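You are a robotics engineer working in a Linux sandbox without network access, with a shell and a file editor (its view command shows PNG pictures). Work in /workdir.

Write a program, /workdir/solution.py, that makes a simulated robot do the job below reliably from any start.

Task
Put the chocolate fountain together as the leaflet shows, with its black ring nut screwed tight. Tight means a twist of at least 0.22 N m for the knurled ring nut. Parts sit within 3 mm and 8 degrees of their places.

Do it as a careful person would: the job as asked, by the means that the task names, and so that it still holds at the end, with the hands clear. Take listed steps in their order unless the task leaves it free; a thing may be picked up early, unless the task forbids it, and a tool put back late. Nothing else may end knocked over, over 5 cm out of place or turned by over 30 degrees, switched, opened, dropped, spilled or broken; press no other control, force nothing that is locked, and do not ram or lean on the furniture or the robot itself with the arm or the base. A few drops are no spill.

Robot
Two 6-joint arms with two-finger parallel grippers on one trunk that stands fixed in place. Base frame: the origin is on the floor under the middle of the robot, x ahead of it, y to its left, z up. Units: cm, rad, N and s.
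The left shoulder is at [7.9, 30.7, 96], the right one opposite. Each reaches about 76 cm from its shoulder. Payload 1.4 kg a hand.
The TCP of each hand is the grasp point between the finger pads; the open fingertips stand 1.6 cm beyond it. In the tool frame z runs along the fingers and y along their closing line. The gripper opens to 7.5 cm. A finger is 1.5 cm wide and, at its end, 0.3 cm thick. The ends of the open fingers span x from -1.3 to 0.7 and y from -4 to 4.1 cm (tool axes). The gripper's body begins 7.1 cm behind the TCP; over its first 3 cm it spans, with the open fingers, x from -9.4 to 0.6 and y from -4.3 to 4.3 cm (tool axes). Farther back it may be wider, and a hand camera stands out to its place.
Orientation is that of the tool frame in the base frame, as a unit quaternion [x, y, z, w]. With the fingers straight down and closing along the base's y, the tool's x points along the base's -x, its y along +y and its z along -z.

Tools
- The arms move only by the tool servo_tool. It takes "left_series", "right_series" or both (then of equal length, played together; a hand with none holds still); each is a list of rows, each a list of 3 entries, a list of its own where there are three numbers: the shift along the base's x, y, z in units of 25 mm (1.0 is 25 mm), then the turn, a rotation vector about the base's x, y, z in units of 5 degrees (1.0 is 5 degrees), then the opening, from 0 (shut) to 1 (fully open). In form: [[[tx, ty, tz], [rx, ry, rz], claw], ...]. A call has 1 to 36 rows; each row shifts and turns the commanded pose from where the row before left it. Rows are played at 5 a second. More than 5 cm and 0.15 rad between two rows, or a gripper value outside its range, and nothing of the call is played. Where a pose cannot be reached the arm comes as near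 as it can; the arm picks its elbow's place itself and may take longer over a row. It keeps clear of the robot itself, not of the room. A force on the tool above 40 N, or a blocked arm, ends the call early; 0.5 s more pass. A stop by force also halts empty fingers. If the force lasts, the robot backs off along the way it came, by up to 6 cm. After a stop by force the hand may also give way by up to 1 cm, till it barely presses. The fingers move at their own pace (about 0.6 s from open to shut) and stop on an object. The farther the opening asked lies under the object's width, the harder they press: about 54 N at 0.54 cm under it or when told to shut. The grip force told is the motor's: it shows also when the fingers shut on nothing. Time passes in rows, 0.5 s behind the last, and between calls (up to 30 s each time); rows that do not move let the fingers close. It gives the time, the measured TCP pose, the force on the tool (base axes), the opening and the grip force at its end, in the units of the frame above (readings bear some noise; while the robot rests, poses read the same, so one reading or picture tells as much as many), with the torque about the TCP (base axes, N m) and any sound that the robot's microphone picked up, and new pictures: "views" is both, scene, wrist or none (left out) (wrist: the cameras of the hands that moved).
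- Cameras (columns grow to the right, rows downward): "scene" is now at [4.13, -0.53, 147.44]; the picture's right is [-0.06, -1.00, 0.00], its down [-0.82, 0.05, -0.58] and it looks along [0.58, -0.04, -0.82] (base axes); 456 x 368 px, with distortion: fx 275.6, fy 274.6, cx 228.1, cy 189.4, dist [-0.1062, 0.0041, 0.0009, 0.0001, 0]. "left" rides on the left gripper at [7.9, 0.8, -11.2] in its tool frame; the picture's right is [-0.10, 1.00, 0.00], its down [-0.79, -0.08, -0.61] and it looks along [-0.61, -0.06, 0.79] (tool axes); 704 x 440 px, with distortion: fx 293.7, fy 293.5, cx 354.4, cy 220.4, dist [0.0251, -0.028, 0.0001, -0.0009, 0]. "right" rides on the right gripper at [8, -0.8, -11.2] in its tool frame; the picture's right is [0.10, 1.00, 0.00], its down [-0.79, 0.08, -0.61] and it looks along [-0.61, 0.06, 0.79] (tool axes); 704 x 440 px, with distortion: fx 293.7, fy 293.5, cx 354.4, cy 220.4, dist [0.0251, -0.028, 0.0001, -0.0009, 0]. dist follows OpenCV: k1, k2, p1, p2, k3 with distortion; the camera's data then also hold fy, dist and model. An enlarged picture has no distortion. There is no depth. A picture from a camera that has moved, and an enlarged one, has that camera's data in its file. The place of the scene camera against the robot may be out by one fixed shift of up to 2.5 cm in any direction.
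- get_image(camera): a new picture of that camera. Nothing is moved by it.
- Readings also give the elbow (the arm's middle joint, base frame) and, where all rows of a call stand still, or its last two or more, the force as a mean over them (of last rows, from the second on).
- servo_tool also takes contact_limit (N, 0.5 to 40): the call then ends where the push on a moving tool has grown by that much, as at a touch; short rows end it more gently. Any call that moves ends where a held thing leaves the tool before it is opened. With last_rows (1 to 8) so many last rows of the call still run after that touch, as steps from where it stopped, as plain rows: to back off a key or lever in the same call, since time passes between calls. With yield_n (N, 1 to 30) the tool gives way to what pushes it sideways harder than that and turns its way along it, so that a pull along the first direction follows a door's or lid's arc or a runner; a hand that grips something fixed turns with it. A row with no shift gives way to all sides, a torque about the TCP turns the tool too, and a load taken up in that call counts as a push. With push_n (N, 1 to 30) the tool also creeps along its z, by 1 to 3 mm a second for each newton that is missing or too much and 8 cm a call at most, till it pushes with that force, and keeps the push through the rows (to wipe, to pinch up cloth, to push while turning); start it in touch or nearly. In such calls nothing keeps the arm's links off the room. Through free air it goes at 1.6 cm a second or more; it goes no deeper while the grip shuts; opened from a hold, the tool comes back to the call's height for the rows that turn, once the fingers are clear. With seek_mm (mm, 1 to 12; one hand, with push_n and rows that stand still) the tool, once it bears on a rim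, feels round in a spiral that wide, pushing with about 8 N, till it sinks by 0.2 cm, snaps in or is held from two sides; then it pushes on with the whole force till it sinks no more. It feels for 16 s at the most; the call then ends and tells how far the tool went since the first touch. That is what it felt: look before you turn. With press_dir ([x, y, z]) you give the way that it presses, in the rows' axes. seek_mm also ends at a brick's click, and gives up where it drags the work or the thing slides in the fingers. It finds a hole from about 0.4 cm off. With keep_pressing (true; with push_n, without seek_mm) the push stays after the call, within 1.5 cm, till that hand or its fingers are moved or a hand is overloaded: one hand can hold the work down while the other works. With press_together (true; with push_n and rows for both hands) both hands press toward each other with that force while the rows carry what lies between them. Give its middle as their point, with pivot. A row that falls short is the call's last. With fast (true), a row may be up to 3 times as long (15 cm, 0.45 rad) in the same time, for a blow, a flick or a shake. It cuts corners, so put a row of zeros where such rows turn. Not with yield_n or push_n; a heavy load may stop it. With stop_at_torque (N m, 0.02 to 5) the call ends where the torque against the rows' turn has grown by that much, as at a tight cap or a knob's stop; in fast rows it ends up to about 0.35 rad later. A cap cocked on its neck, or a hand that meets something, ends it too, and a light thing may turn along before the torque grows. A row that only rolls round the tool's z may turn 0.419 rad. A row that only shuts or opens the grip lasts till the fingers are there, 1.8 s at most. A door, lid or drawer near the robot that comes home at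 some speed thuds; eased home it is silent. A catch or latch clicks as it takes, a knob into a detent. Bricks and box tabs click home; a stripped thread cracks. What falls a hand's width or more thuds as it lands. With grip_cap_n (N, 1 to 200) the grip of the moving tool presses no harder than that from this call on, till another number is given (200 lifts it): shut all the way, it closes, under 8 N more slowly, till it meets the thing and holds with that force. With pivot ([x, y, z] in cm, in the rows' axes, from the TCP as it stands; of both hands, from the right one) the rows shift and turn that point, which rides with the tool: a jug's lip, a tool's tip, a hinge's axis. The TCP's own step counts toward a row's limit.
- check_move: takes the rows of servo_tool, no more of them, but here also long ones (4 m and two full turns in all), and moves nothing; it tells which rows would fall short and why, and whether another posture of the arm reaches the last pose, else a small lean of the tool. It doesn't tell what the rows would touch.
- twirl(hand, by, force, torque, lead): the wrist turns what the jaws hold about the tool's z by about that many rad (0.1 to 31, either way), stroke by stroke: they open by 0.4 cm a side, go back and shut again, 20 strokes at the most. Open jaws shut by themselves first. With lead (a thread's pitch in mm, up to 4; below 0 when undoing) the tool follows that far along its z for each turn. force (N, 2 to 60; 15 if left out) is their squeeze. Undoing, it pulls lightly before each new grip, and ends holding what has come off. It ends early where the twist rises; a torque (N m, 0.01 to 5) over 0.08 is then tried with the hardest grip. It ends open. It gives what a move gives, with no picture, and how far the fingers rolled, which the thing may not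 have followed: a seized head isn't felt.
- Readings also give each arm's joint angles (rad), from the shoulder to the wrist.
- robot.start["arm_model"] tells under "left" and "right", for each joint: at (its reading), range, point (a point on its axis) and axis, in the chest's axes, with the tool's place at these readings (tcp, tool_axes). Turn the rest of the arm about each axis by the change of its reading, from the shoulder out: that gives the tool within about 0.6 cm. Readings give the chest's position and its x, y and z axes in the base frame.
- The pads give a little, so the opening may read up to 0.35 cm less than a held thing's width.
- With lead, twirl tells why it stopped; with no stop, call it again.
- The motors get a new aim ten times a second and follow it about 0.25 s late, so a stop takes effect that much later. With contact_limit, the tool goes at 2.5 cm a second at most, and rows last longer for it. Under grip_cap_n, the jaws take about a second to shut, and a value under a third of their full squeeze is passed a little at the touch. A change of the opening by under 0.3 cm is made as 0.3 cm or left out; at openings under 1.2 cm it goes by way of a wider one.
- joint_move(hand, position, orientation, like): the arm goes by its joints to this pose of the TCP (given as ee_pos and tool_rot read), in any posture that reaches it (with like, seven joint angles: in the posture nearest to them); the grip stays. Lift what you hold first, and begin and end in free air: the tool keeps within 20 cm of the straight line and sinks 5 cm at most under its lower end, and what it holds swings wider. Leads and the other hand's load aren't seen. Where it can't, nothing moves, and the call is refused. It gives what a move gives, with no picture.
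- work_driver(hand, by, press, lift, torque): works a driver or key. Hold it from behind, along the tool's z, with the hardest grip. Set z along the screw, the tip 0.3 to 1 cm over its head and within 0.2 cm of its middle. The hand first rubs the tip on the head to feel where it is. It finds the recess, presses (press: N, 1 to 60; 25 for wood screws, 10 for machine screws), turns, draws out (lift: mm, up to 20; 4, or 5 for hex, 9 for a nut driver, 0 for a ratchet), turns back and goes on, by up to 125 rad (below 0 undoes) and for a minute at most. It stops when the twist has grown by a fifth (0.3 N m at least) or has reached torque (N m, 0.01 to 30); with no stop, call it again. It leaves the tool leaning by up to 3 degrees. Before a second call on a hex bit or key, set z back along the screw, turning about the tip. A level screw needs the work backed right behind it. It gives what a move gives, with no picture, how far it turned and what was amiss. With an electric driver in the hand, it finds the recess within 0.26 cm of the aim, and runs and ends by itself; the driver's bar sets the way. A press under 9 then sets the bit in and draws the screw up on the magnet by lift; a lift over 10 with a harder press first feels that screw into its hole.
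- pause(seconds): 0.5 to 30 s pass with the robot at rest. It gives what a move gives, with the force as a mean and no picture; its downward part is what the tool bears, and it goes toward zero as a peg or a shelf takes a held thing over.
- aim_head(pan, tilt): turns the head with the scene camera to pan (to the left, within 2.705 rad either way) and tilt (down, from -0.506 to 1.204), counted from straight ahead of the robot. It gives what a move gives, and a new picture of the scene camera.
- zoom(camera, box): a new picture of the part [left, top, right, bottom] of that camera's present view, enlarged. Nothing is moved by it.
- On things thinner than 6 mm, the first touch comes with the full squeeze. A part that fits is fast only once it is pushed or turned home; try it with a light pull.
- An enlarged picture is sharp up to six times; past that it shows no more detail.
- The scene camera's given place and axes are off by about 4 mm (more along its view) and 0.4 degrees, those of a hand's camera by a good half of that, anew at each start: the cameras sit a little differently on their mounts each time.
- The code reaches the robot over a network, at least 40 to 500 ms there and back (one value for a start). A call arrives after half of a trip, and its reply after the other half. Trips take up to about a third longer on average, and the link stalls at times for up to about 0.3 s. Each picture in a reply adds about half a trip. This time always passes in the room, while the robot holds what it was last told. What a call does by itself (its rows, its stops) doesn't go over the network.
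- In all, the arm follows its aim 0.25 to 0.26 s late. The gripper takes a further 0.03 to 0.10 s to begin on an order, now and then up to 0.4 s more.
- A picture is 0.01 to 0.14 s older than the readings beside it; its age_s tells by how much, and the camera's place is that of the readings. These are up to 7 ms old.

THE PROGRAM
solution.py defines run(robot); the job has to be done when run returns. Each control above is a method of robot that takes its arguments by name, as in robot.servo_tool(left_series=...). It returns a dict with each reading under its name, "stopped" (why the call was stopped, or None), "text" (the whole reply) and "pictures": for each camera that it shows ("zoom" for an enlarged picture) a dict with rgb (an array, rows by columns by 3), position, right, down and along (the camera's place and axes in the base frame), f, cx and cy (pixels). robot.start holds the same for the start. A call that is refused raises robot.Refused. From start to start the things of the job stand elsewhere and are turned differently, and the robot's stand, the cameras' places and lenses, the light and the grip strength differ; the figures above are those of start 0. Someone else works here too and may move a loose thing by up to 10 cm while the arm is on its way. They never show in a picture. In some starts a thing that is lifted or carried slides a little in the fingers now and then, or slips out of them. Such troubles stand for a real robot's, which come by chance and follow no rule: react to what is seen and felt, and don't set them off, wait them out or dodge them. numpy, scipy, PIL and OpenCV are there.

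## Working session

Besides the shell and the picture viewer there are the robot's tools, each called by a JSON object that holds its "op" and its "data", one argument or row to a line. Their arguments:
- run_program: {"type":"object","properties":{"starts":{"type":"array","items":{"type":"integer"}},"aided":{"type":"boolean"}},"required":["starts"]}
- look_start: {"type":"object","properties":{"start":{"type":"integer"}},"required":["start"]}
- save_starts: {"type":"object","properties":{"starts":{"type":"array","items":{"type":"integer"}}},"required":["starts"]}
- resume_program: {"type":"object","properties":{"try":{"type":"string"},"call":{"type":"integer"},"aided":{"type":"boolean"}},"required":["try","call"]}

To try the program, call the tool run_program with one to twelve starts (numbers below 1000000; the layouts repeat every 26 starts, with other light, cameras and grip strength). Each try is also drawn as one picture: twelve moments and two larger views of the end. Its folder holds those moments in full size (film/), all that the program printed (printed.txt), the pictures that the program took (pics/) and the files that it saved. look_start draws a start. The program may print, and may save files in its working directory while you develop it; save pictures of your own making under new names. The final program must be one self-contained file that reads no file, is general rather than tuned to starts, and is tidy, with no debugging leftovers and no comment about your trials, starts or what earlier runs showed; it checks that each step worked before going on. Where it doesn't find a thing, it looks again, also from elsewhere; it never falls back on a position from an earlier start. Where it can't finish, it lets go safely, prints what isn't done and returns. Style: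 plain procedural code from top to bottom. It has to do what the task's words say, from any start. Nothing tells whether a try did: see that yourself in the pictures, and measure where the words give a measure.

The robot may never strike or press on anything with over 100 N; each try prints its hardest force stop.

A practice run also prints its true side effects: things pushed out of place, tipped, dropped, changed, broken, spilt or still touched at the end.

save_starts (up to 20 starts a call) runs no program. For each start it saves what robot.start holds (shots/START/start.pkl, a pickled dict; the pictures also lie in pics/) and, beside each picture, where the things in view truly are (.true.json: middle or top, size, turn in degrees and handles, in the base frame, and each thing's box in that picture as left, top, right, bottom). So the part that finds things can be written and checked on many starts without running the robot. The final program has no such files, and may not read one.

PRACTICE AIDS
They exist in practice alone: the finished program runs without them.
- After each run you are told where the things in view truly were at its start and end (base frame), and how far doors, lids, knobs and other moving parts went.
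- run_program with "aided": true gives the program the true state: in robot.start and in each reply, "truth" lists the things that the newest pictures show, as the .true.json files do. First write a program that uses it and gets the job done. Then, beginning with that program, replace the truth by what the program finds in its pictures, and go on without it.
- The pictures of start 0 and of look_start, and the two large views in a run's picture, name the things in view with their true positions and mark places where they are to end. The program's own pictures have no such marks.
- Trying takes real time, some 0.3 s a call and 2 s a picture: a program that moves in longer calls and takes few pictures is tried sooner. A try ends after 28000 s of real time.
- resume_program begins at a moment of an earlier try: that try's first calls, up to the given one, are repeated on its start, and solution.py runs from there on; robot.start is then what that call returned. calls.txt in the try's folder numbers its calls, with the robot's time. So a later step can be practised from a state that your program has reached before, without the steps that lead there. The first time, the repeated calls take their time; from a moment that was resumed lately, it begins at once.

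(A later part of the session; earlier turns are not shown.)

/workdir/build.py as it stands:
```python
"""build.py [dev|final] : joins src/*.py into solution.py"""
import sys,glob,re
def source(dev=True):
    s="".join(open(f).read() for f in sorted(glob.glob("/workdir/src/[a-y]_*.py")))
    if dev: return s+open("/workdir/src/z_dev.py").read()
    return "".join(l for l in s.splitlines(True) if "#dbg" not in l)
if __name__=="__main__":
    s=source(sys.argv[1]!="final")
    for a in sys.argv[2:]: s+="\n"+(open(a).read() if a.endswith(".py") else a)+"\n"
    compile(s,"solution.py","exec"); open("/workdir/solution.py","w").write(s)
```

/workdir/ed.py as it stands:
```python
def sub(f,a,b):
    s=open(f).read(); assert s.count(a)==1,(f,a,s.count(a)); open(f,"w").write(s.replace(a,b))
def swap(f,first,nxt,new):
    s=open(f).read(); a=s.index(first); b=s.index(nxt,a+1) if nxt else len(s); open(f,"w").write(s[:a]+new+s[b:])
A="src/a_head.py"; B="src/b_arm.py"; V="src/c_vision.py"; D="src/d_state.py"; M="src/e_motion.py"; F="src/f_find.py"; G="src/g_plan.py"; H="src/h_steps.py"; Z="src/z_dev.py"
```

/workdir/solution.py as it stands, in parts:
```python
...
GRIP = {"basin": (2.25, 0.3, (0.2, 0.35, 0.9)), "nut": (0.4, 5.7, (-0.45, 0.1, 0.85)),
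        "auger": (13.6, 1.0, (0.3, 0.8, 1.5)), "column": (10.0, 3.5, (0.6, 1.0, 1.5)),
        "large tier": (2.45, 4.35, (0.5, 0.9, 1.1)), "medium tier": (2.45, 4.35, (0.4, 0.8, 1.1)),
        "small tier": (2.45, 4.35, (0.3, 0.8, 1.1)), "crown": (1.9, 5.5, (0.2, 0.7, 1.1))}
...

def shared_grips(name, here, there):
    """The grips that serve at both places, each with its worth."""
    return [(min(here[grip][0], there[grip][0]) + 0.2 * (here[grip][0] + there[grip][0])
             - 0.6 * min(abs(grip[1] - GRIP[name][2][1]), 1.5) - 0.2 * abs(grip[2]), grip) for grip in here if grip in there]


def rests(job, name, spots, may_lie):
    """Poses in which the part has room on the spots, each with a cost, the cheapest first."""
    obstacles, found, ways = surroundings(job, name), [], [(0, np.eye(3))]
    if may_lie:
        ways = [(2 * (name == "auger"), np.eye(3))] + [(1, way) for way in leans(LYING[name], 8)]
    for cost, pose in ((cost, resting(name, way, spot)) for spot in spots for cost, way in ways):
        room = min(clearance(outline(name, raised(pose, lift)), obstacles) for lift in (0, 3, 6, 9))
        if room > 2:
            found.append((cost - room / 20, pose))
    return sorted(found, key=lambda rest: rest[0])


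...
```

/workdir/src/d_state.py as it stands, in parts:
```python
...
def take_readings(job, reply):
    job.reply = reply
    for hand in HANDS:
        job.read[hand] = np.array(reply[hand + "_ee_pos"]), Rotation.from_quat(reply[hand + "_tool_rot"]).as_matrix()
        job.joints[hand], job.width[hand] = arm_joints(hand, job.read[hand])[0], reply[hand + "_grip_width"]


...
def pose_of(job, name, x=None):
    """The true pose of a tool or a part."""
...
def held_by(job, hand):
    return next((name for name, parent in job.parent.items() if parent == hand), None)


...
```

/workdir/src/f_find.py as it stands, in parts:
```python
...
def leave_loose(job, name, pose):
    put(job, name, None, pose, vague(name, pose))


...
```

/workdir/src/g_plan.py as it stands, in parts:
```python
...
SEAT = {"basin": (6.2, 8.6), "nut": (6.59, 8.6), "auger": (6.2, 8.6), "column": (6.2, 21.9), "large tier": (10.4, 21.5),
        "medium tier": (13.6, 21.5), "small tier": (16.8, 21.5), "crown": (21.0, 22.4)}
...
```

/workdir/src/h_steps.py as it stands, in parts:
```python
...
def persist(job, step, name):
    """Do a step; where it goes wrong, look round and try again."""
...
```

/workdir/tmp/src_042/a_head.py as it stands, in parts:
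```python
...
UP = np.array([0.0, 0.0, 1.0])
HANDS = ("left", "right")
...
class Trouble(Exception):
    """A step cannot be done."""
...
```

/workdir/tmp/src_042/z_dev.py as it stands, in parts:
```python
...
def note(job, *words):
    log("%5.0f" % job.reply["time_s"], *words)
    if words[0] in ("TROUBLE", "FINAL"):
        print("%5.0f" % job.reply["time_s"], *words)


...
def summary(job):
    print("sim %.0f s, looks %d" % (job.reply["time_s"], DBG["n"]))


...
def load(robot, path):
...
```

```bash
cd /workdir && sed -n 440,464p runs/043_start113/log.txt | cut -c1-200; grep -v "stops so far" runs/043_start113/log.txt | sed -n 505,560p | cut -c1-200; cat src/c_vision.py
```

```text
  702 travel left height 106 short -0.1 ends 0.4 4.1
  708 look 137 l: large s0.58 n290 odd0.7 d0.01 0.1deg 
  708 in hand [ 0. -0. -0.] [ 0. -0. -0.]
  708 look 138 s: colum s0.50 n70 odd0.5 d0.03 0.2deg 
           nut s0.41 n67 odd0.6 d0.03 0.0deg 
           basin s0.73 n323 odd0.7 d0.04 0.1deg 
           base s0.42 n51 odd0.6 d0.02 0.0deg 
           large s0.78 n138 odd1.6 d0.47 0.7deg 
  708 look 139 l: large s0.60 n274 odd0.6 d0.00 0.0deg 
           colum s0.74 n46 odd1.2 d0.20 0.5deg 
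           auger s0.40 n15 odd0.0 d0.03 0.3deg REJECTED
  708 off [-0.7  -0.18 15.45]
  712    step [-0.02, -0.04, 13.4] 0.5deg [0.39, -0.53, -0.12]
  713    step [0.06, 0.0, 13.02] 0.2deg [-0.52, 0.1, -0.97]
  714    step [-0.0, 0.04, 12.56] 0.2deg [0.37, -0.49, 0.34]
  716    step [0.03, 0.06, 12.16] 0.3deg [-0.08, -0.39, 0.45]
  716 look 140 s: colum s0.51 n59 odd0.7 d0.04 0.1deg 
           nut s0.40 n77 odd0.7 d0.03 0.0deg 
           basin s0.78 n322 odd0.4 d0.01 0.0deg 
           base s0.45 n62 odd0.6 d0.01 0.1deg 
           large s0.72 n139 odd1.0 d0.09 0.1deg 
  716 look 141 l: large s0.62 n274 odd0.6 d0.01 0.0deg 
           colum s0.69 n32 odd0.0 d0.04 0.2deg REJECTED
  716 off [ 0.05 -0.03 12.22]
  718    step [0.04, 0.02, 11.79] 0.2deg [0.46, -0.52, 0.02]
  761 look 145 l: large s0.62 n267 odd0.8 d0.01 0.1deg 
           colum s0.75 n38 odd1.5 d0.08 0.6deg 
  761 off [-0.29 -0.22 14.57]
  765    step [0.01, -0.02, 13.46] 0.3deg [0.8, -0.84, 1.04]
  766    step [-0.04, -0.08, 13.1] 0.4deg [0.54, -0.19, 0.24]
  767    step [-0.03, 0.05, 12.75] 0.3deg [0.21, -0.62, 0.3]
  768    step [-0.08, 0.01, 12.52] 0.1deg [0.31, -0.15, 0.21]
  769    step [-0.02, 0.01, 12.12] 0.1deg [-0.47, -0.08, -0.08]
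  769 look 146 s: colum s0.46 n59 odd1.1 d0.06 0.1deg 
           nut s0.40 n80 odd1.1 d0.05 0.0deg 
           basin s0.78 n322 odd0.5 d0.01 0.1deg 
           base s0.42 n63 odd0.5 d0.01 0.0deg 
           large s0.73 n135 odd1.0 d0.09 0.1deg 
  769 look 147 l: large s0.58 n270 odd0.8 d0.01 0.1deg 
           colum s0.66 n34 odd0.0 d0.05 0.3deg REJECTED
  769 off [ 0.04  0.05 12.15]
  771    step [-0.01, 0.04, 11.81] 0.2deg [0.07, 0.05, -0.34]
  773    step [0.01, 0.02, 11.36] 0.2deg [0.5, -0.41, 0.62]
  774    step [0.02, 0.04, 10.85] 0.6deg [-0.13, 0.49, 0.17]
  775    step [0.04, 0.03, 10.52] 0.5deg [0.3, -0.21, 0.07]
  776    step [0.04, 0.04, 10.09] 0.4deg [0.41, -0.91, 0.46]
  777    step [0.05, 0.02, 9.73] 0.4deg [0.0, -0.02, 0.11]
  778    step [0.1, -0.02, 9.37] 0.3deg [-0.07, -0.22, 0.39]
  780    step [0.07, -0.0, 8.48] 0.4deg [0.66, -0.41, 0.32]
  781    step [0.03, -0.02, 7.74] 0.3deg [-0.73, 0.14, -0.04]
  782    step [0.08, -0.03, 6.92] 0.4deg [0.0, -0.64, 0.05]
  783    step [0.01, -0.02, 6.2] 0.4deg [0.12, -0.76, 1.08]
  784    step [-0.02, -0.0, 5.38] 0.4deg [-0.18, -0.26, 0.28]
  786    step [-0.01, -0.01, 4.56] 0.4deg [-0.06, -0.55, 0.34]
  787    step [-0.04, -0.03, 3.69] 0.6deg [-0.29, -0.14, 0.15]
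  788    step [0.02, -0.07, 2.89] 0.5deg [-0.41, -0.56, 0.68]
  789    step [0.03, -0.04, 2.45] 0.6deg [-0.62, -0.68, 0.51]
  790    step [0.03, -0.04, 2.06] 0.6deg [-0.46, -0.33, 0.29]
  791    step [-0.0, -0.05, 1.67] 0.6deg [-0.45, -0.06, 0.49]
  793    step [-0.06, -0.04, 1.3] 0.6deg [0.04, -0.23, 0.27]
  794    step [-0.02, -0.12, 0.87] 0.6deg [-0.41, 0.2, 0.34]
  795    step [-0.01, -0.07, 0.44] 0.7deg [-0.68, -0.36, 0.67]
  796    step [-0.03, -0.06, -0.05] 0.7deg [-0.53, -0.23, 0.51]
  797    step [-0.01, -0.07, -0.1] 0.6deg [-2.92, 0.57, 3.92]
  798    step [0.06, -0.1, -0.15] 0.5deg [-3.89, 0.91, 5.13]
  800 pressed 0.70 at -0.15  [-1.02, -0.08, -1.4]
  803 look 148 l: large s0.53 n364 odd0.9 d0.13 0.5deg 
           colum s0.54 n19 odd0.0 d0.10 0.4deg REJECTED
           nut s0.12 n39 odd0.0 d0.06 0.1deg REJECTED
           basin s0.64 n65 odd1.5 d0.07 0.4deg 
  803 travel left height 129 short 1.8 ends 2.2 6.0
  811 look 149 s: base s0.22 n24 odd0.0 d0.14 0.0deg REJECTED
           basin s0.80 n412 odd0.6 d0.07 0.1deg 
           auger s0.38 n21 odd0.0 d0.01 0.2deg REJECTED
           colum s0.64 n82 odd1.1 d0.01 0.2deg 
           large s0.63 n296 odd2.3 d0.14 0.3deg 
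  811 SEATED large tier [-0.06 -0.04  0.08] 0.3 deg
  811 SAVED 4
  811 look 150 s: large s0.58 n251 odd0.5 d0.06 0.2deg 
           colum s0.51 n82 odd1.5 d0.06 0.0deg 
           auger s0.33 n18 odd0.0 d0.01 0.3deg REJECTED

# ---------------------------------------------------------------- edges of the parts

def face_normals(profile):
    step = np.roll(profile, -1, 0) - profile
    return unit(np.c_[step[:, 1], -step[:, 0]])


def hidden(name, points, eye):
    """Which points the part hides from the eye (all in the part's frame)."""
    profile = PROFILE[name][:, :2]
    normal, side, ray = face_normals(profile), np.roll(profile, -1, 0) - profile, eye - points
    nr, nz, level = normal[:, :1], normal[:, 1:], (normal * profile).sum(1)[:, None]
    u, w = level - nz * points[:, 2], -nz * ray[:, 2]
    a = nr ** 2 * (ray[:, :2] ** 2).sum(1) - w * w + 1e-12
    b = nr ** 2 * (points[:, :2] * ray[:, :2]).sum(1) - u * w
    c = nr ** 2 * (points[:, :2] ** 2).sum(1) - u * u
    root = np.sqrt(np.maximum(b * b - a * c, 0))
    t = np.stack([(-b - root) / a, (-b + root) / a])
    r = np.hypot(points[:, 0] + t * ray[:, 0], points[:, 1] + t * ray[:, 1])
    z = points[:, 2] + t * ray[:, 2]
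    share = ((r - profile[:, :1]) * side[:, :1] + (z - profile[:, 1:]) * side[:, 1:]) / (side ** 2).sum(1)[:, None]
    return ((t > 1e-4) & (t < 1) & (share >= 0) & (share <= 1) & (np.abs(nr * r + nz * z - level) < 2e-3)).any((0, 1))


def flight_radius(z):
    return np.interp(z, [FLIGHT["taper"], FLIGHT["end"]], [RADIUS["auger"], 0.5]) * (z > FLIGHT["start"] - 0.2)


def behind_flight(points, eye):
    """Which points the auger's screw flight hides."""
    q = points + np.linspace(0.25, 4.5, 18)[:, None, None] * unit(eye - points)
    turns = np.unwrap(np.arctan2(q[..., 1], q[..., 0]), axis=0) / (2 * np.pi)
    phase = (q[..., 2] - FLIGHT["start"]) / FLIGHT["pitch"] - turns
    inside = np.hypot(q[..., 0], q[..., 1]) < flight_radius(q[..., 2])
    return ((np.diff(np.floor(phase), axis=0) != 0) & inside[1:]).any(0)


def edges(name, eye, step):
    """Points and tangents on the edges that the eye sees, in the part's frame."""
    profile = PROFILE[name]
    normal = face_normals(profile)
    reach, bearing = np.hypot(eye[0], eye[1]), np.arctan2(eye[1], eye[0])
    found = []
    for i, (r, z, sharp) in enumerate(profile):
        if sharp:
            e = ring(np.linspace(0, 2 * np.pi, int(np.clip(2 * np.pi * r / step, 12, 150)), endpoint=False))
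            m = unit(normal[i] + normal[i - 1])
            found.append((r * e + z * UP, np.cross(UP, e), m[0] * e + m[1] * UP))
        dr, dz = profile[(i + 1) % len(profile), :2] - (r, z)
        nr, nz = normal[i]
        count = int(min(np.hypot(dr, dz) / step, 80))
        if nr > 0.05 and count and name != "nut" and abs(nr * r + nz * (z - eye[2])) < nr * reach:
            s = (np.arange(count)[:, None] + 0.5) / count
            for e in ring(bearing + np.array([-1, 1]) * np.arccos((nr * r + nz * (z - eye[2])) / (nr * reach))):
                line = (r + s * dr) * e + (z + s * dz) * UP
                found.append(np.broadcast_arrays(line, unit(dr * e + dz * UP), nr * e + nz * UP))
    if name == "auger":
        z = np.arange(FLIGHT["start"], 13.2, max(step, 0.2) / 3.5)
        e = ring(2 * np.pi * (z - FLIGHT["start"]) / FLIGHT["pitch"])
        rim = flight_radius(z)[:, None] * e + z[:, None] * UP
        tangent = unit(np.gradient(rim, axis=0))
        for face in (-1, 1):
            seen = (((eye - rim) * e).sum(1) > 0) | (face * (eye - rim)[:, 2] > 0)
            found.append(((rim + face * FLIGHT["thick"] / 2 * UP)[seen], tangent[seen], e[seen]))
    points, tangents, normals = (np.concatenate(column) for column in zip(*found))
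    seen = ~hidden(name, points + 0.02 * normals, eye)
    if name == "auger":
        seen &= ~behind_flight(points, eye)
    points, tangents = points[seen], tangents[seen]
    if name == "nut":
        phase = LOBES * np.arctan2(points[:, 1:2], points[:, :1])
        radial = points * (1, 1, 0)
        points = points + LOBE_DEPTH * np.cos(phase) * radial
        tangents = unit(tangents - LOBE_DEPTH * LOBES * np.sin(phase) * unit(radial))
    return points, tangents


# ---------------------------------------------------------------- finding a part in a picture

def make_view(picture):
    axes = Rotation.from_matrix(np.column_stack([picture["right"], picture["down"], picture["along"]])).as_matrix()
    image = cv2.GaussianBlur(16 * np.sqrt(picture["rgb"].astype(np.float32) + 8), (0, 0), 0.8)
    return dict(pose=(np.array(picture["position"], float), axes), image=image, flow={},
                rgb=picture["rgb"],  #dbg
                mask=np.zeros(image.shape[:2], np.uint8),
                focal=np.array([picture["f"], picture.get("fy", picture["f"])]),
                centre=np.array([picture["cx"], picture["cy"]]), dist=np.array(picture.get("dist", np.zeros(5))))


def project(view, points, pose=None):
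    local = inward(pose or view["pose"], points)
    depth = np.maximum(local[..., 2], 0.5)
    x, y = local[..., 0] / depth, local[..., 1] / depth
    k1, k2, p1, p2 = view["dist"][:4]
    if k1:
        r2 = np.minimum(x * x + y * y, 2.2)
        gain = 1 + k1 * r2 + k2 * r2 * r2
        x, y = x * gain + 2 * p1 * x * y + p2 * (r2 + 2 * x * x), y * gain + p1 * (r2 + 2 * y * y) + 2 * p2 * x * y
    return np.stack([x, y], -1) * view["focal"] + view["centre"]


def visible_edges(name, pose, view, others, spacing):
    """Edge points that show past the others (posed in the part's frame): their places, pixels and normals."""
    eye = inward(pose, view["pose"][0])
    points, tangents = edges(name, eye, spacing * np.linalg.norm(eye - HEIGHT[name] / 2 * UP) / view["focal"][0])
    world = outward(pose, points)
    pixels = project(view, world)
    seen = (pixels > 3).all(1) & (pixels < np.array(view["mask"].shape[::-1]) - 4).all(1)
    seen &= inward(view["pose"], world)[:, 2] > 3
    seen[seen] = view["mask"][pixels[seen, 1].astype(int), pixels[seen, 0].astype(int)] == 0
    for other, where in others.items():
        seen[seen] = ~hidden(other, inward(where, points[seen]), inward(where, eye))
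    # A rim seen edge-on heaps its points on one line, which must not count many times over.
    seen = np.flatnonzero(seen)[np.unique(pixels[seen] // (0.7 * spacing) @ (1, 1e4), return_index=True)[1]]
    along = unit(project(view, world[seen] + 0.01 * tangents[seen] @ pose[1].T) - pixels[seen])
    return points[seen], pixels[seen], np.c_[-along[:, 1], along[:, 0]]


def edge_flow(view, shrink):
    """Edge directions as doubled angles, so that they add up whichever side is the brighter."""
    if shrink not in view["flow"]:
        gx, gy = cv2.Sobel(view["image"], -1, 1, 0) / 8, cv2.Sobel(view["image"], -1, 0, 1) / 8
        flow = np.dstack([(gx * gx - gy * gy).mean(2), 2 * (gx * gy).mean(2)])
        flow /= (gx * gx + gy * gy).mean(2, keepdims=True) + 9
        flow[view["mask"] > 0] = 0
        view["flow"][shrink] = cv2.GaussianBlur(flow, (0, 0), 0.6 * shrink)[::shrink, ::shrink]
    return view["flow"][shrink]


def slide(name, pose, view, others, reach, shrink):
    """The best shift of the part across the picture, up to reach, and its score."""
    points, pixels, normals = visible_edges(name, pose, view, others, 3 + 1.5 * shrink)
    if len(points) < 12:
        return -1.0, pose
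    depth = inward(view["pose"], outward(pose, points.mean(0)))[2]
    pad = int(min(np.ceil(reach * view["focal"][0] / depth / shrink), 150))
    cells = np.round(pixels / shrink).astype(int)
    low, high = cells.min(0), cells.max(0) + 1
    stencil = np.zeros((high[1] - low[1], high[0] - low[0], 2), np.float32)
    np.add.at(stencil, (cells[:, 1] - low[1], cells[:, 0] - low[0]),
              np.c_[normals[:, 0] ** 2 - normals[:, 1] ** 2, 2 * normals[:, 0] * normals[:, 1]])
    flow = cv2.copyMakeBorder(edge_flow(view, shrink), pad, pad + 2, pad, pad + 2, cv2.BORDER_CONSTANT)
    score = cv2.matchTemplate(flow[low[1]:high[1] + 2 * pad, low[0]:high[0] + 2 * pad], stencil, cv2.TM_CCORR)
    best = np.array(np.unravel_index(score.argmax(), score.shape))[::-1] - pad
    shift = view["pose"][1][:, :2] @ (best * shrink * depth / view["focal"])
    return score.max() / (len(points) + 10), shifted(pose, shift)


def cross_edges(view, pixels, normals, reach):
    """Offsets and strengths of the picture's edges along each normal. The soft edges of reflections count little."""
    steps = np.arange(-reach - 4, reach + 4.1, 0.5)
    lines = pixels[:, None] + steps[:, None] * normals[:, None]
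    along = np.c_[-normals[:, 1], normals[:, 0]][:, None]
    colour = sum(cv2.remap(view["image"], (lines + k * along).astype(np.float32), None, cv2.INTER_CUBIC,
                           borderMode=cv2.BORDER_REPLICATE) for k in (-4, -2, 0, 2, 4)) / 5
    fine, broad = colour[:, 7:-5] - colour[:, 5:-7], (colour[:, 12:] - colour[:, :-12]) / 6
    slope = np.linalg.norm(fine, axis=2) / np.sqrt(3)
    sharp = np.clip(2.5 - (fine * broad).sum(2) / (slope ** 2 + 1e-6), 0, 1)[:, 1:-1]
    a, b, c = slope[:, :-2], slope[:, 1:-1], slope[:, 2:]
    peak = (b > a) & (b >= c)
    return steps[7:-7] + 0.25 * peak * (a - c) / np.minimum(a - 2 * b + c, -1e-6), peak * sharp * b * b / (b * b + 2.5)


def edge_motion(view, pose, points, pixels, normals):
    """How far each edge point moves along its normal with a nudge of the part."""
    moves = [project(view, outward(pose, points + 0.01 * way)) - pixels for way in np.eye(3)]
    pull = np.stack([(move * normals).sum(1) / 0.01 for move in moves], 1)
    return np.c_[pull, np.cross(points, pull)]


def scatter(name, pose, view, others, spread):
    """The best few of many random nudges with the covariance spread, scored on the picture's fine edges."""
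    points, pixels, normals = visible_edges(name, pose, view, others, 9)
    if len(points) < 12:
        return []
    strength = cv2.GaussianBlur(cross_edges(view, pixels, normals, 30)[1], (13, 1), 2.5)
    twists = np.random.default_rng(0).multivariate_normal(np.zeros(6), spread, 40000)
    cells = np.clip(2 * twists @ edge_motion(view, pose, points, pixels, normals).T + 61.5, 0, 122).astype(int)
    return [nudge(pose, twist) for twist in twists[np.argsort(-strength[np.arange(len(points)), cells].sum(1))[:6]]]


def refine(name, pose, view, others, guess, spread, reaches):
    """Draw the part's edges onto those of the picture, held lightly to a guess with the covariance spread."""
    prior = np.linalg.inv(spread)
    for reach in reaches:
        points, pixels, normals = visible_edges(name, pose, view, others, 5)
        if len(points) < 12:
            return dict(pose=guess, score=0.0, worst=0.0, count=0)
        offset, strength = cross_edges(view, pixels, normals, reach + 1)
        jacobian = edge_motion(view, pose, points, pixels, normals)
        twist, back, rows = np.zeros(6), twist_to(pose, guess), np.arange(len(points))
        for width in np.geomspace(reach / 2, reach / 4, 5):
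            weight = strength / (1 + ((offset - (jacobian @ twist)[:, None]) / width) ** 2) ** 2
            chosen = weight.argmax(1)
            weight, target = weight[rows, chosen], offset[rows, chosen]
            weighted = jacobian.T * weight / (2 * width) ** 2
            twist = np.linalg.solve(weighted @ jacobian + prior, weighted @ target + prior @ back)
        pose = nudge(pose, twist)
    error = np.linalg.inv(weighted @ jacobian + np.diag([1e-2] * 3 + [1.0] * 3))
    # The score of the edges that run in the worst matched direction is low where a straight line passes for a part.
    by_direction = np.linalg.solve(normals.T @ normals + 5 * np.eye(2), normals.T * weight @ normals)
    return dict(pose=pose, score=weight.sum() / (len(points) + 10), worst=np.linalg.eigvals(by_direction).real.min(),
                count=len(points), middle=points.mean(0), size=np.linalg.norm(pixels.std(0)), error=error,
                rest=error @ weighted @ (target - jacobian @ twist))


def best_fit(name, starts, view, others, guess, spread, reaches=(3, 2, 2)):
    """The best of the poses that the starts are drawn to."""
    matches = [refine(name, start, view, others, guess, 4 * spread, reaches) for start in starts]
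    return max(matches, key=lambda match: (match["score"] - 0.1) * (match["count"] + 10))["pose"]


def ladder(limit, step):
    count = int(np.ceil(limit / step - 0.5))
    return np.arange(-count, count + 1) * step


def locate(name, pose, view, others, spread):
    """Search for a part round a guessed pose, as far as the covariance spread suggests."""
    middle = on_axis(pose, HEIGHT[name] / 2)
    distance = np.linalg.norm(middle - view["pose"][0])
    sight = (middle - view["pose"][0]) / distance
    lever = pose[1] @ np.c_[np.eye(3), np.cross(np.eye(3), HEIGHT[name] / 2 * UP).T]
    wander = lever @ spread @ lever.T
    depth = 2.5 * np.sqrt(sight @ wander @ sight)
    reach = 0.1 + 2.5 * np.sqrt(np.trace(wander) - sight @ wander @ sight)
    lean, spin = 2.5 * np.sqrt(max(spread[3, 3], spread[4, 4])), 2.5 * np.sqrt(spread[5, 5])
    size = max(RADIUS[name], HEIGHT[name] / 2) * view["focal"][0] / distance
    shrink = int(np.clip(size * min(max(lean, 0.5 * depth / distance), 0.2) / 4, 2, 8))
    grain = shrink / size
    spins = {"auger": ladder(min(spin, 2.8), 0.7), "nut": ladder(min(spin, 0.2), 0.17)}.get(name, [0.0])
    rungs = ladder(lean, 3 * grain)
    tilts = [(x, y, 0) for x in rungs for y in rungs if np.hypot(x, y) < lean + 1.5 * grain]
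    options = []
    for rotation in [pose[1] @ turn(tilt) @ turn(roll * UP) for tilt in tilts for roll in spins]:
        for far in ladder(depth, 2 * grain * distance):
            option = middle + far * sight - HEIGHT[name] / 2 * rotation[:, 2], rotation
            options.append(slide(name, option, view, others, reach, shrink))
    options.sort(key=lambda option: -option[0])
    best = best_fit(name, [pose] + [option for _, option in options[:4]], view, others, pose, spread, (6, 4, 3, 2, 2))
    if name == "column":
        # Its outline is faint beside its reflections, and little of it tells its height.
        best = best_fit(name, [best] + scatter(name, pose, view, others, 2 * spread), view, others, pose, spread)
        rises = ladder(0.3 + 2.5 * np.sqrt(spread[2, 2]), 0.3) - inward(pose, best[0])[2]
        higher = [shifted(best, rise * best[1][:, 2]) for rise in rises]
        best = best_fit(name, [best] + higher, view, others, pose, spread)
    return refine(name, best, view, others, pose, 4 * spread, (3, 2, 2))
```

```bash
cd /workdir && cat e11.py rs.py st.py; ls runs | tail -30; cat > /tmp/edit1.py <<'EOF'
exec(open("ed.py").read())
swap(G, "def shared_grips(", "def rests(", '''def shared_grips(name, here, there):
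    """The grips that serve at both places, each with its worth."""
    def worth(merits, tilt, side):
        return min(merits) + 0.2 * sum(merits) - 0.6 * min(abs(tilt - GRIP[name][2][1]), 1.5) - 0.2 * abs(side)

    return [(worth((here[grip][0], there[grip][0]), *grip[1:]), grip) for grip in here if grip in there]


''')
EOF
python /tmp/edit1.py && python build.py final && awk 'length>120' solution.py; wc -l solution.py
```

```text
def pick_job(robot, run, K):
    import glob
    best = min(glob.glob("/workdir/runs/%s_start*/job_%d.pkl" % (run, K)), key=lambda p: abs(pickle.load(open(p, "rb"))["reply"]["time_s"] - robot.start["time_s"])
               + np.linalg.norm(np.array(pickle.load(open(p, "rb"))["reply"]["left_ee_pos"]) - robot.start["left_ee_pos"]))
    print(best)
    return load(robot, best)
"""rs.py RUNDIR K : call number at which job_K was saved"""
import sys,re
d="runs/"+sys.argv[1]
for K in sys.argv[2:]:
    import pickle
    t=pickle.load(open(d+"/job_%s.pkl"%K,"rb"))["reply"]["time_s"]
    calls=[l.split() for l in open(d+"/calls.txt") if l[0].isdigit()]
    print(sys.argv[1],K,t,[c[0] for c in calls if abs(float(c[1])-t)<0.06 and c[3]!="zoom"])
"""st.py RUN : short digest of the logs of a run"""
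import sys,glob,re,collections
for d in sorted(glob.glob("runs/%s_*"%sys.argv[1]),key=lambda d:int(d.split("start")[1])):
    L=open(d+"/log.txt").read().split("\n"); print("==",d)
    print("  take:"," | ".join(re.sub(r".*TAKE (\w{3})\w*( tier)? (\w)\w* tilt (\S+).*",r"\1 \3 \4",l) for l in L if "TAKE" in l))
    print("  press:"," | ".join(re.sub(r".*pressed \S+ at (\S+) (sank)?.*",r"\1\2",l) for l in L if "pressed" in l))
    print("  seat:"," | ".join(re.sub(r".*SEATED (\w{3}).*\[\s*\S+\s+\S+\s+(\S+)\s*\] (\S+).*",r"\1 \2/\3",l) for l in L if "SEATED" in l))
    print("  nut:",*[l[6:] for l in L if "SCREW" in l],"strokes",sum("turn z" in l for l in L),*[l[6:-20] for l in L if "TWISTS" in l])
    big=[l[:60] for l in L if "in hand" in l and (max(abs(float(x)) for x in re.findall(r"-?\d+\.\d*",l)[:3])>.4 or max(abs(float(x)) for x in re.findall(r"-?\d+\.\d*",l)[3:])>3)]
    if big: print("  slid:",*big)
    odd=[l.strip()[:50] for l in L if "odd" in l and float(re.search(r"odd(\S+)",l)[1])>4]
    if odd: print("  odd:"," | ".join(odd[:8]))
    for l in L:
        if "TEXT" in l and "torque grew" not in l: print("  ",l[:200])
033_start17
034_start14
035_start14
036_start14
037_start14
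038_start10
039_start10
040_start18
040_start19
040_start20
040_start21
040_start22
040_start23
040_start24
040_start25
041_start21
042_start100
042_start103
042_start104
042_start107
042_start108
042_start113
042_start114
042_start115
042_start116
042_start121
042_start40
042_start47
043_start108
043_start113
1656 solution.py
```

```bash
cd /workdir && for s in 47 40 108 113 114; do echo "== $s"; cat runs/042_start$s/printed.txt | cut -c1-220 | head -14; done; head -5 runs/042_start108/calls.txt
```

```text
== 47
basin: the left arm was stopped: stopped in row 5 (left hand): the held thing left the tool; the commanded pose is now the measured one
The fountain is together and its nut is tight.
== 40
auger: the right arm was stopped: stopped in row 5 (right hand): the held thing left the tool; the commanded pose is now the measured one
The fountain is together and its nut is tight.
== 108
column: the right arm was stopped: stopped in row 12 (right hand): the held thing left the tool; the commanded pose is now the measured one
column: no hand can bring the column to its seat
column: the left camera does not find the column
column: no hand can bring the column to its seat
column: the left camera does not find the column
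column: no hand can bring the column to its seat
column: the left camera does not find the column
column: no hand can bring the column to its seat
Stopped, giving up on the column. Not done: put the column on, put the large tier on, put the medium tier on, put the small tier on, put the crown on, check the finished fountain
== 113
basin: the basin is not in the fingers as it should be
basin: the left arm was stopped: stopped in row 1 (left hand): the held thing left the tool; the commanded pose is now the measured one
basin: the base is not to be seen
basin: the base is not to be seen
basin: the base is not to be seen
basin: the base is not to be seen
basin: the base is not to be seen
basin: the base is not to be seen
Stopped, giving up on the basin. Not done: put the basin on, put the nut on, screw the nut tight, put the auger on, put the column on, put the large tier on, put the medium tier on, put the small tier on, put the crown o
== 114
medium tier: the left arm was stopped: stopped in row 8 (left hand): the held thing left the tool; the commanded pose is now the measured one
The fountain is together and its nut is tight.
1 5.7 s servo_tool
2 9.3 s servo_tool
3 9.5 s zoom
4 9.7 s zoom
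5 9.9 s zoom
```

View /workdir/runs/042_start108/film.png

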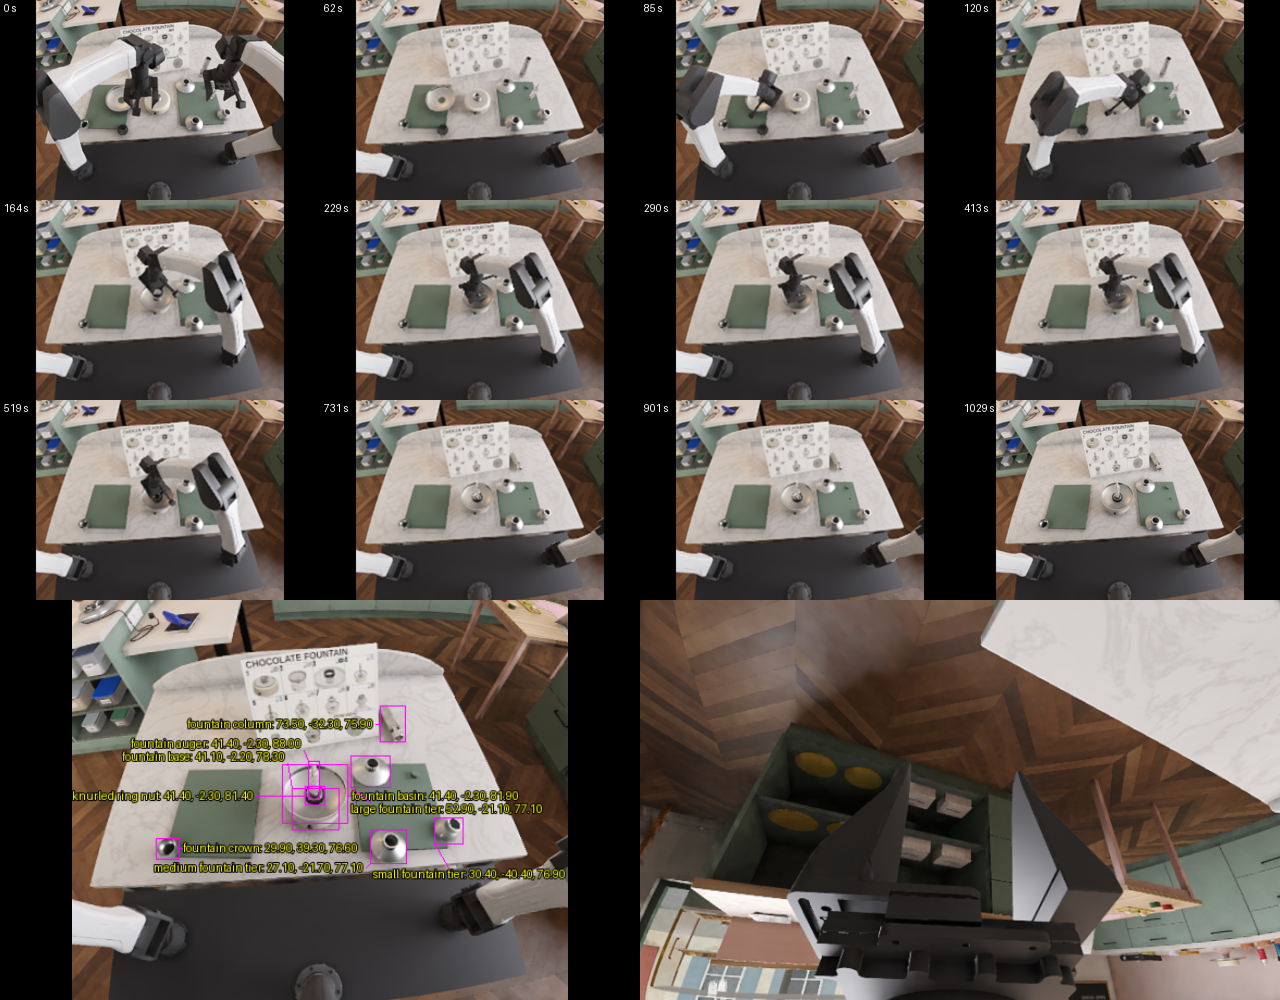

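```bash
cd /workdir && awk '{print $1,$2,$4}' runs/042_start108/calls.txt | awk '$2>540 && $2<740' | tr '\n' ';' | cut -c1-3000; echo; echo; awk '{print $1,$2,$4}' runs/042_start113/calls.txt | awk '$2>60 && $2<220' | tr '\n' ';' | cut -c1-3000; python rs.py 043_start108 6;  python rs.py 043_start113 9 10
```

```text
295 541.3 servo_tool;296 542.1 servo_tool;297 543.4 servo_tool;298 544.6 servo_tool;299 546.3 servo_tool;300 548.1 servo_tool;301 554.8 servo_tool;302 554.9 zoom;303 555.3 zoom;304 556.1 zoom;305 556.7 zoom;306 557.1 zoom;307 557.6 zoom;308 558.0 zoom;309 562.0 servo_tool;310 562.2 zoom;311 564.8 servo_tool;312 564.9 zoom;313 567.6 servo_tool;314 568.8 servo_tool;315 569.0 zoom;316 571.0 servo_tool;317 572.3 servo_tool;318 573.5 servo_tool;319 575.1 servo_tool;320 576.8 servo_tool;321 576.9 zoom;322 582.8 servo_tool;323 583.1 zoom;324 584.0 zoom;325 584.5 zoom;326 586.3 servo_tool;327 587.6 servo_tool;328 588.8 servo_tool;329 590.1 servo_tool;330 590.2 zoom;331 590.6 zoom;332 592.3 servo_tool;333 593.5 servo_tool;334 594.8 servo_tool;335 596.0 servo_tool;336 597.3 servo_tool;337 598.5 servo_tool;338 599.8 servo_tool;339 601.0 servo_tool;340 602.2 servo_tool;341 603.5 servo_tool;342 604.7 servo_tool;343 606.0 servo_tool;344 607.3 servo_tool;345 608.9 servo_tool;346 610.8 servo_tool;347 610.9 zoom;348 618.1 servo_tool;349 618.3 zoom;350 618.9 zoom;351 619.4 zoom;352 619.9 zoom;353 620.3 zoom;354 620.7 zoom;355 621.0 zoom;356 626.1 servo_tool;357 626.3 zoom;358 628.7 servo_tool;359 628.9 zoom;360 631.7 servo_tool;361 632.9 servo_tool;362 633.0 zoom;363 635.2 servo_tool;364 636.4 servo_tool;365 637.7 servo_tool;366 639.3 servo_tool;367 641.0 servo_tool;368 641.1 zoom;369 645.0 servo_tool;370 646.9 servo_tool;371 651.8 servo_tool;372 651.9 zoom;373 652.4 zoom;374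 653.0 zoom;375 653.4 zoom;376 653.7 zoom;377 654.1 zoom;378 654.4 zoom;379 654.6 zoom;380 654.9 zoom;381 655.1 zoom;382 655.3 zoom;383 655.6 zoom;384 655.8 zoom;385 656.0 zoom;386 656.2 zoom;387 656.4 zoom;388 656.6 zoom;389 656.8 zoom;390 657.0 zoom;391 657.2 zoom;392 657.4 zoom;393 687.0 zoom;394 692.3 servo_tool;395 692.4 zoom;396 698.2 servo_tool;397 698.4 zoom;398 699.2 zoom;399 699.6 zoom;400 700.3 zoom;401 700.7 zoom;402 701.0 zoom;403 701.4 zoom;404 701.7 zoom;405 701.9 zoom;406 702.1 zoom;407 702.3 zoom;408 702.5 zoom;409 702.7 zoom;410 702.9 zoom;411 703.1 zoom;412 703.3 zoom;413 703.5 zoom;414 703.7 zoom;415 703.9 zoom;416 704.1 zoom;417 704.3 zoom;418 704.5 zoom;419 731.2 zoom;


43 61.1 servo_tool;44 61.2 zoom;45 68.4 servo_tool;46 68.5 zoom;47 72.6 servo_tool;48 72.7 zoom;49 75.3 servo_tool;50 75.4 zoom;51 77.3 servo_tool;52 78.5 servo_tool;53 80.0 servo_tool;54 81.6 servo_tool;55 83.1 servo_tool;56 83.2 zoom;57 87.6 servo_tool;58 87.7 zoom;59 88.4 zoom;60 88.8 zoom;61 89.5 zoom;62 90.0 zoom;63 90.3 zoom;64 92.3 servo_tool;65 94.1 servo_tool;66 99.2 servo_tool;67 99.3 zoom;68 99.4 zoom;69 99.5 zoom;70 99.6 zoom;71 99.8 zoom;72 99.9 zoom;73 100.0 zoom;74 100.1 zoom;75 100.2 zoom;76 100.3 zoom;77 102.3 aim_head;78 102.4 zoom;79 102.5 zoom;80 102.6 zoom;81 102.7 zoom;82 102.8 zoom;83 102.9 zoom;84 103.0 zoom;85 103.1 zoom;86 103.2 zoom;87 105.3 aim_head;88 105.4 zoom;89 105.5 zoom;90 105.6 zoom;91 105.7 zoom;92 105.8 zoom;93 105.9 zoom;94 106.0 zoom;95 106.1 zoom;96 106.2 zoom;97 108.2 aim_head;98 108.3 zoom;99 108.4 zoom;100 108.5 zoom;101 108.6 zoom;102 108.7 zoom;103 108.8 zoom;104 110.8 aim_head;105 110.9 zoom;106 111.0 zoom;107 111.1 zoom;108 111.2 zoom;109 111.3 zoom;110 111.4 zoom;111 111.5 zoom;112 111.6 zoom;113 111.8 zoom;114 112.5 zoom;115 112.8 zoom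;116 112.9 zoom;117 113.0 zoom;118 113.1 zoom;119 113.2 zoom;120 113.3 zoom;121 113.4 zoom;122 113.5 zoom;123 113.6 zoom;124 115.6 aim_head;125 115.7 zoom;126 115.8 zoom;127 115.9 zoom;128 116.0 zoom;129 116.1 zoom;130 116.2 zoom;131 116.3 zoom;132 116.4 zoom;133 116.5 zoom;134 118.7 aim_head;135 118.8 zoom;136 118.9 zoom;137 119.0 zoom;138 119.1 zoom;139 119.2 zoom;140 119.3 zoom;141 119.4 zoom;142 119.5 zoom;143 119.6 zoom;144 121.5 aim_head;145 121.7 zoom;146 121.8 zoom;147 121.9 zoom;148 122.0 zoom;149 122.1 zoom;150 122.2 zoom;151 122.3 zoom;152 122.4 zoom;153 124.3 aim_head;154 124.4 zoom;155 124.5 zoom;156 124.7 zoom;157 124.8 zoom;158 124.9 zoom;159 125.0 zoom;160 125.1 zoom;161 125.3 zoom;162 125.4 zoom;163 126.2 zoom;164 126.5 zoom;165 126.6 zoom;166 126.7 zoom;167 126.8 zoom;168 126.9 zoom;169 127.0 zoom;170 127.1 zoom;171 127.2 zoom;172 127.3 zoom;173 129.3 aim_head;174 129.4 zoom;175 129.5 zoom;176 129.6 zoom;177 129.7 zoom;178 129.8 zoom;179 129.9 zoom;180 130.0 zoom;181 130.1 zoom;182 130.2 zoom;183 132.4 aim_head;184 132.5 zoom;185 132.6 zoom;186 132.7 zoom;187 132.8 zoom;188 132.9 zoom;189 133.0 zoom;190 133.1 zoom;191 133.2 zoom;192 133.3 zoom;193 135.3 aim_head;194 135.4 zoom;195 135.5 zoom;196 135.6 zoom;197 135.7 zoom;198 135.8 zoom;199 135.9 zoom;200 136.0 zoom;201 136.1 zoom;202 138.0 aim_head;203 138.1 zoom;204 138.2 zoom;205 138.3 zoom;206 138.4 zoom;207 138.5 zoom;208 138.6 zoom;209 138.7 zoom;210 138.8 zoom;211 138.9 zoom;212 139.6 zoom;213 139.9 zoom;214 140.0 zoom;215 140.1 zoom;216 140.2 zoom;217 140.2 zoom;218 140.3 zoom;219 140.4 zoom;220 140.5 zoom;221 140.6 zoom;222 142.6 aim_head;223 142.7 zoom;224 142.8 zoom;225 142.9 zoom;226 143.0 zoom;227 143.1 zoom;228 143.2 zoom;229 143.3 zoom;230 143.4 zoom;231 143.5 zoom;232 145.7 aim_head;233 145.8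 zoom;234 145.9 zoom;235 146.0 zoom;236 146.1 zoom;237 146.2 zoom;238 146.3 zoom;239 146.4 zoo
043_start108 6 605.2 ['348']
043_start113 9 109.6 ['85']
043_start113 10 7.8 ['2']
```

```bash
cd /workdir && cat > e12.py <<'EOF'
def run(robot):
    job = load(robot, "/workdir/runs/043_start108/job_6.pkl")
    job.seen_at = dict(job.joints)
    job.claw = {h: 1.0 for h in HANDS}
    leave_loose(job, "column", pose_of(job, "column"))
    job.fumbled = "column"
    job.calibrated.discard("right")
    try:
        persist(job, mount, "column")
    except Trouble as t:
        print("GAVE UP", t)
    summary(job)
EOF
python build.py dev e12.py
```

```text
(no output)
```

{"op": "resume_program", "data": {
  "try": "042_start108",
  "call": 371,
  "aided": true
}}

```text
start 108: the program ran to its end; ended at 898 s after 132 calls; force stops 0; side effects: none; picture: runs/044_start108/film.png
truly, at the start (base frame, cm): fountain base middle [41.1, -2.2, 78.3], turned -104.0 degrees; fountain basin middle [44.8, 19.2, 76.7], turned -95.0 degrees; fountain auger middle [41.7, -34.8, 82.8], turned -92.0 degrees; fountain column middle [60.9, -34.2, 82.1], turned -152.0 degrees; large fountain tier middle [52.9, -21.1, 77.1], turned -110.0 degrees; medium fountain tier middle [27.1, -21.7, 77.1], turned 145.0 degrees; small fountain tier middle [30.4, -40.4, 76.9], turned 125.0 degrees; fountain crown middle [29.9, 39.3, 76.6], turned -125.0 degrees; knurled ring nut middle [25.9, 17.6, 75.4], turned 43.0 degrees; green peg board middle [40.5, -27.3, 75.3], turned -92.0 degrees; green draining board middle [42.5, 27.5, 74.5], turned -95.0 degrees
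truly, at the end (base frame, cm): fountain base middle [41.1, -2.2, 78.3], turned -104.0 degrees; fountain basin middle [41.4, -2.3, 81.9], turned -109.0 degrees; fountain auger middle [41.4, -2.3, 88.0], turned -44.0 degrees; fountain column middle [41.4, -2.3, 88.3], turned 173.0 degrees; large fountain tier middle [52.9, -21.1, 77.1], turned -110.0 degrees; medium fountain tier middle [27.1, -21.7, 77.1], turned 145.0 degrees; small fountain tier middle [30.4, -40.4, 76.9], turned 125.0 degrees; fountain crown middle [29.9, 39.3, 76.6], turned -125.0 degrees; knurled ring nut middle [41.4, -2.3, 81.4], turned -14.0 degrees
sim 898 s, looks 29
```

```bash
cd /workdir && grep -v "   step" runs/044_start108/log.txt | cut -c1-170 | grep -v "^       " | head -70; cat > e13.py <<'EOF'
def run(robot):
    job = load(robot, "/workdir/runs/043_start113/job_9.pkl")
    job.seen_at = dict(job.joints)
    job.claw = {h: 1.0 for h in HANDS}
    leave_loose(job, "basin", (np.r_[pose_of(job, "base")[0][:2] + (0.5, 0.5), job.table], np.eye(3)))
    job.fumbled = "basin"
    job.calibrated.discard("left")
    try:
        persist(job, mount, "basin")
        persist(job, mount, "nut")
    except Trouble as t:
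        print("GAVE UP", t)
    summary(job)
EOF
python build.py dev e13.py
```

```text
  652 look 1 s: auger s0.47 n211 odd0.8 d0.14 0.2deg 
  652 look 2 s: colum s0.17 n172 odd0.0 d1.94 3.6deg REJECTED
  652 look 3 s: large s0.70 n290 odd0.0 d0.02 0.0deg 
  652 look 4 s: mediu s0.74 n290 odd0.0 d0.00 0.0deg 
  652 look 5 s: small s0.59 n204 odd0.0 d0.00 0.0deg 
  652 look 6 s: crown s0.77 n157 odd0.0 d0.03 0.0deg 
  652 hits colum 0.30 (77,-65 t0) colum 0.45 (66,-33 t91) colum 0.37 (67,-1 t91) colum 0.37 (82,-31 t91) colum 0.31 (28,11 t91)
  652 look 7 s: colum s0.53 n121 odd0.7 d0.54 0.5deg 
  652 hits
  652 travel right height 99 short -2.0 ends 6.0 6.0
  693 look 8 r: basin s0.69 n308 odd0.5 d0.44 0.1deg 
  693 travel right height 100 short -2.0 ends 6.0 6.0
  700 look 9 s: auger s0.47 n205 odd0.8 d0.08 0.2deg 
  700 loose column [ 24.12 -31.07  -4.22] 91.6 deg
  700 TAKE column right tilt 2.29 heading 1.35 [ 66.5 -33.2  77.5]
  700 travel right height 85 short -1.8 ends 6.0 6.0
  722 look 10 r: colum s0.58 n152 odd1.1 d0.72 0.3deg 
  726 look 11 r: colum s0.56 n139 odd0.7 d0.23 0.2deg 
  732 grip 3.43 56.5
  734 look 12 r: colum s0.50 n64 odd1.2 d0.26 1.4deg 
  734 in hand [ 0.13 -0.19 -0.11] [ 0.1 -1.2 -0. ]
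  734 ASIDE [39.8 13.8 78.6] [ 0.71  0.71 -0.04]
  734 carry merit 1.74 heading 2.11
  734 travel right height 99 short 0.1 ends -1.5 2.1
  762 pressed 0.65 at 0.23  [-0.26, -0.18, -0.9]
  765 travel right height 95 short 0.4 ends 1.3 6.0
  775 look 13 s: auger s0.46 n207 odd0.7 d0.05 0.2deg 
  775 look 14 s: colum s0.15 n171 odd0.0 d1.93 3.3deg REJECTED
  775 look 15 s: large s0.68 n291 odd0.1 d0.08 0.0deg 
  775 look 16 s: mediu s0.75 n290 odd0.0 d0.00 0.0deg 
  775 look 17 s: small s0.58 n204 odd0.0 d0.01 0.0deg 
  775 look 18 s: crown s0.77 n157 odd0.0 d0.00 0.0deg 
  775 hits colum 0.30 (24,-18 t1) colum 0.77 (40,14 t91) colum 0.40 (67,-1 t95) colum 0.37 (55,28 t84) colum 0.35 (52,26 t91)
  775 look 19 s: colum s0.78 n160 odd0.7 d0.51 0.3deg 
  775 hits
  775 TAKE column left tilt 1.35 heading 1.36 [40.  14.1 78.5]
  775 travel left height 89 short -2.0 ends 6.0 6.0
  817 look 20 l: colum s0.73 n207 odd3.2 d1.81 0.5deg 
  822 look 21 l: colum s0.69 n228 odd0.5 d0.18 0.1deg 
  828 grip 3.43 56.8
  830 look 22 l: colum s0.59 n160 odd1.7 d0.18 0.6deg 
  830 in hand [-0.06  0.15  0.05] [-0.5  0.4 -0. ]
  830 carry merit 1.82 heading -0.52
  830 travel left height 117 short 1.2 ends 0.7 4.2
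  839 look 23 l: colum s0.49 n162 odd1.4 d0.14 0.8deg 
  839 in hand [-0.06 -0.03  0.03] [ 0.5 -0.5  0. ]
  839 look 24 s: auger s0.39 n91 odd0.5 d0.03 0.2deg 
  839 look 25 l: colum s0.52 n158 odd0.8 d0.09 0.0deg 
  839 off [-0.62  0.51 19.23]
  848 look 26 s: auger s0.37 n85 odd0.6 d0.03 0.1deg 
  848 look 27 l: colum s0.55 n157 odd0.6 d0.03 0.0deg 
  848 off [-0.54  0.05 15.84]
  875 pressed 1.09 at 6.23 sank [0.94, -0.17, -1.27]
  885 pressed 0.81 at 2.38  [0.32, -0.35, -2.25]
  889 look 28 l: colum s0.63 n142 odd2.2 d0.73 0.9deg 
  889 travel left height 132 short 0.8 ends 2.4 6.0
  898 look 29 s: base s0.53 n81 odd1.0 d0.10 0.1deg 
  898 SEATED column [ 0.   -0.02  0.24] 0.2 deg
```

{"op": "resume_program", "data": {
  "try": "042_start113",
  "call": 66,
  "aided": true
}}

```text
start 113: the program ran to its end; ended at 205 s after 87 calls; force stops 0; side effects: none; picture: runs/045_start113/film.png
truly, at the start (base frame, cm): fountain base middle [43.7, 11.8, 78.3], turned 37.0 degrees; fountain basin middle [46.6, 37.7, 76.7], turned -96.0 degrees; fountain auger middle [42.6, -25.0, 82.8], turned -90.0 degrees; fountain column middle [61.6, -18.0, 82.1], turned 99.0 degrees; large fountain tier middle [49.1, -8.4, 77.1], turned -14.0 degrees; medium fountain tier middle [34.3, -12.9, 77.1], turned 8.0 degrees; small fountain tier middle [27.1, -31.7, 76.7], turned 91.0 degrees; fountain crown middle [32.5, 50.8, 76.6], turned -52.0 degrees; knurled ring nut middle [25.0, 33.6, 75.5], turned -36.0 degrees; green peg board middle [41.1, -17.5, 75.3], turned -90.0 degrees; green draining board middle [41.8, 38.2, 74.5], turned -96.0 degrees
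truly, at the end (base frame, cm): fountain base middle [43.7, 11.8, 78.3], turned 37.0 degrees; fountain basin middle [43.5, 12.0, 81.9], turned -144.0 degrees; fountain auger middle [42.6, -25.0, 82.8], turned -90.0 degrees; fountain column middle [61.6, -18.0, 82.1], turned 99.0 degrees; large fountain tier middle [49.1, -8.4, 77.1], turned -14.0 degrees; medium fountain tier middle [34.3, -12.9, 77.1], turned 8.0 degrees; small fountain tier middle [27.1, -31.7, 76.7], turned 91.0 degrees; fountain crown middle [32.5, 50.8, 76.6], turned -52.0 degrees; knurled ring nut middle [43.5, 12.1, 82.2], turned 15.0 degrees; green draining board middle [41.8, 38.2, 74.5], turned -96.0 degrees
sim 205 s, looks 41
```

```bash
cd /workdir && cat > e14.py <<'EOF'
import random
_play, _carry, _run = play, carry, run
DROP = dict(todo=[], armed=None)


def carry(job, hand, name, goal, rise):
    if name in DROP["todo"]:
        DROP["todo"].remove(name)
        DROP["armed"] = DROP["rng"].randint(3, 15)
    return _carry(job, hand, name, goal, rise)


def play(job, hand, aims, still=2, start=None, **options):
    if DROP["armed"] and held_by(job, hand) and aims:
        row, DROP["armed"] = DROP["armed"], None
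        _play(job, hand, aims[:row], 0, start, **options)
        name = held_by(job, hand)
        p = pose_of(job, name)[0]
        print("DROP", name, "row", row, "of", len(aims), "at", np.round(p[:2]), "height %.1f" % (p[2] - job.table), "t %.0f" % job.reply["time_s"])
        note(job, "DROP", name)
        for claw in (min(1, (job.width[hand] + 1.0) / 7.5), 0):
            take_readings(job, job.robot.servo_tool(**{hand + "_series": [[[0, 0, 0], [0, 0, 0], claw]] * 4}, views="none"))
        raise Trouble("dropped for the test")
    return _play(job, hand, aims, still, start, **options)


def run(robot):
    DROP["rng"] = random.Random(int(1000 * robot.start["left_ee_pos"][1] + 77 * robot.start["right_ee_pos"][0]))
    DROP["todo"] = DROP["rng"].sample(list(SEAT), 2)
    _run(robot)
EOF
python build.py dev e14.py
```

```text
(no output)
```

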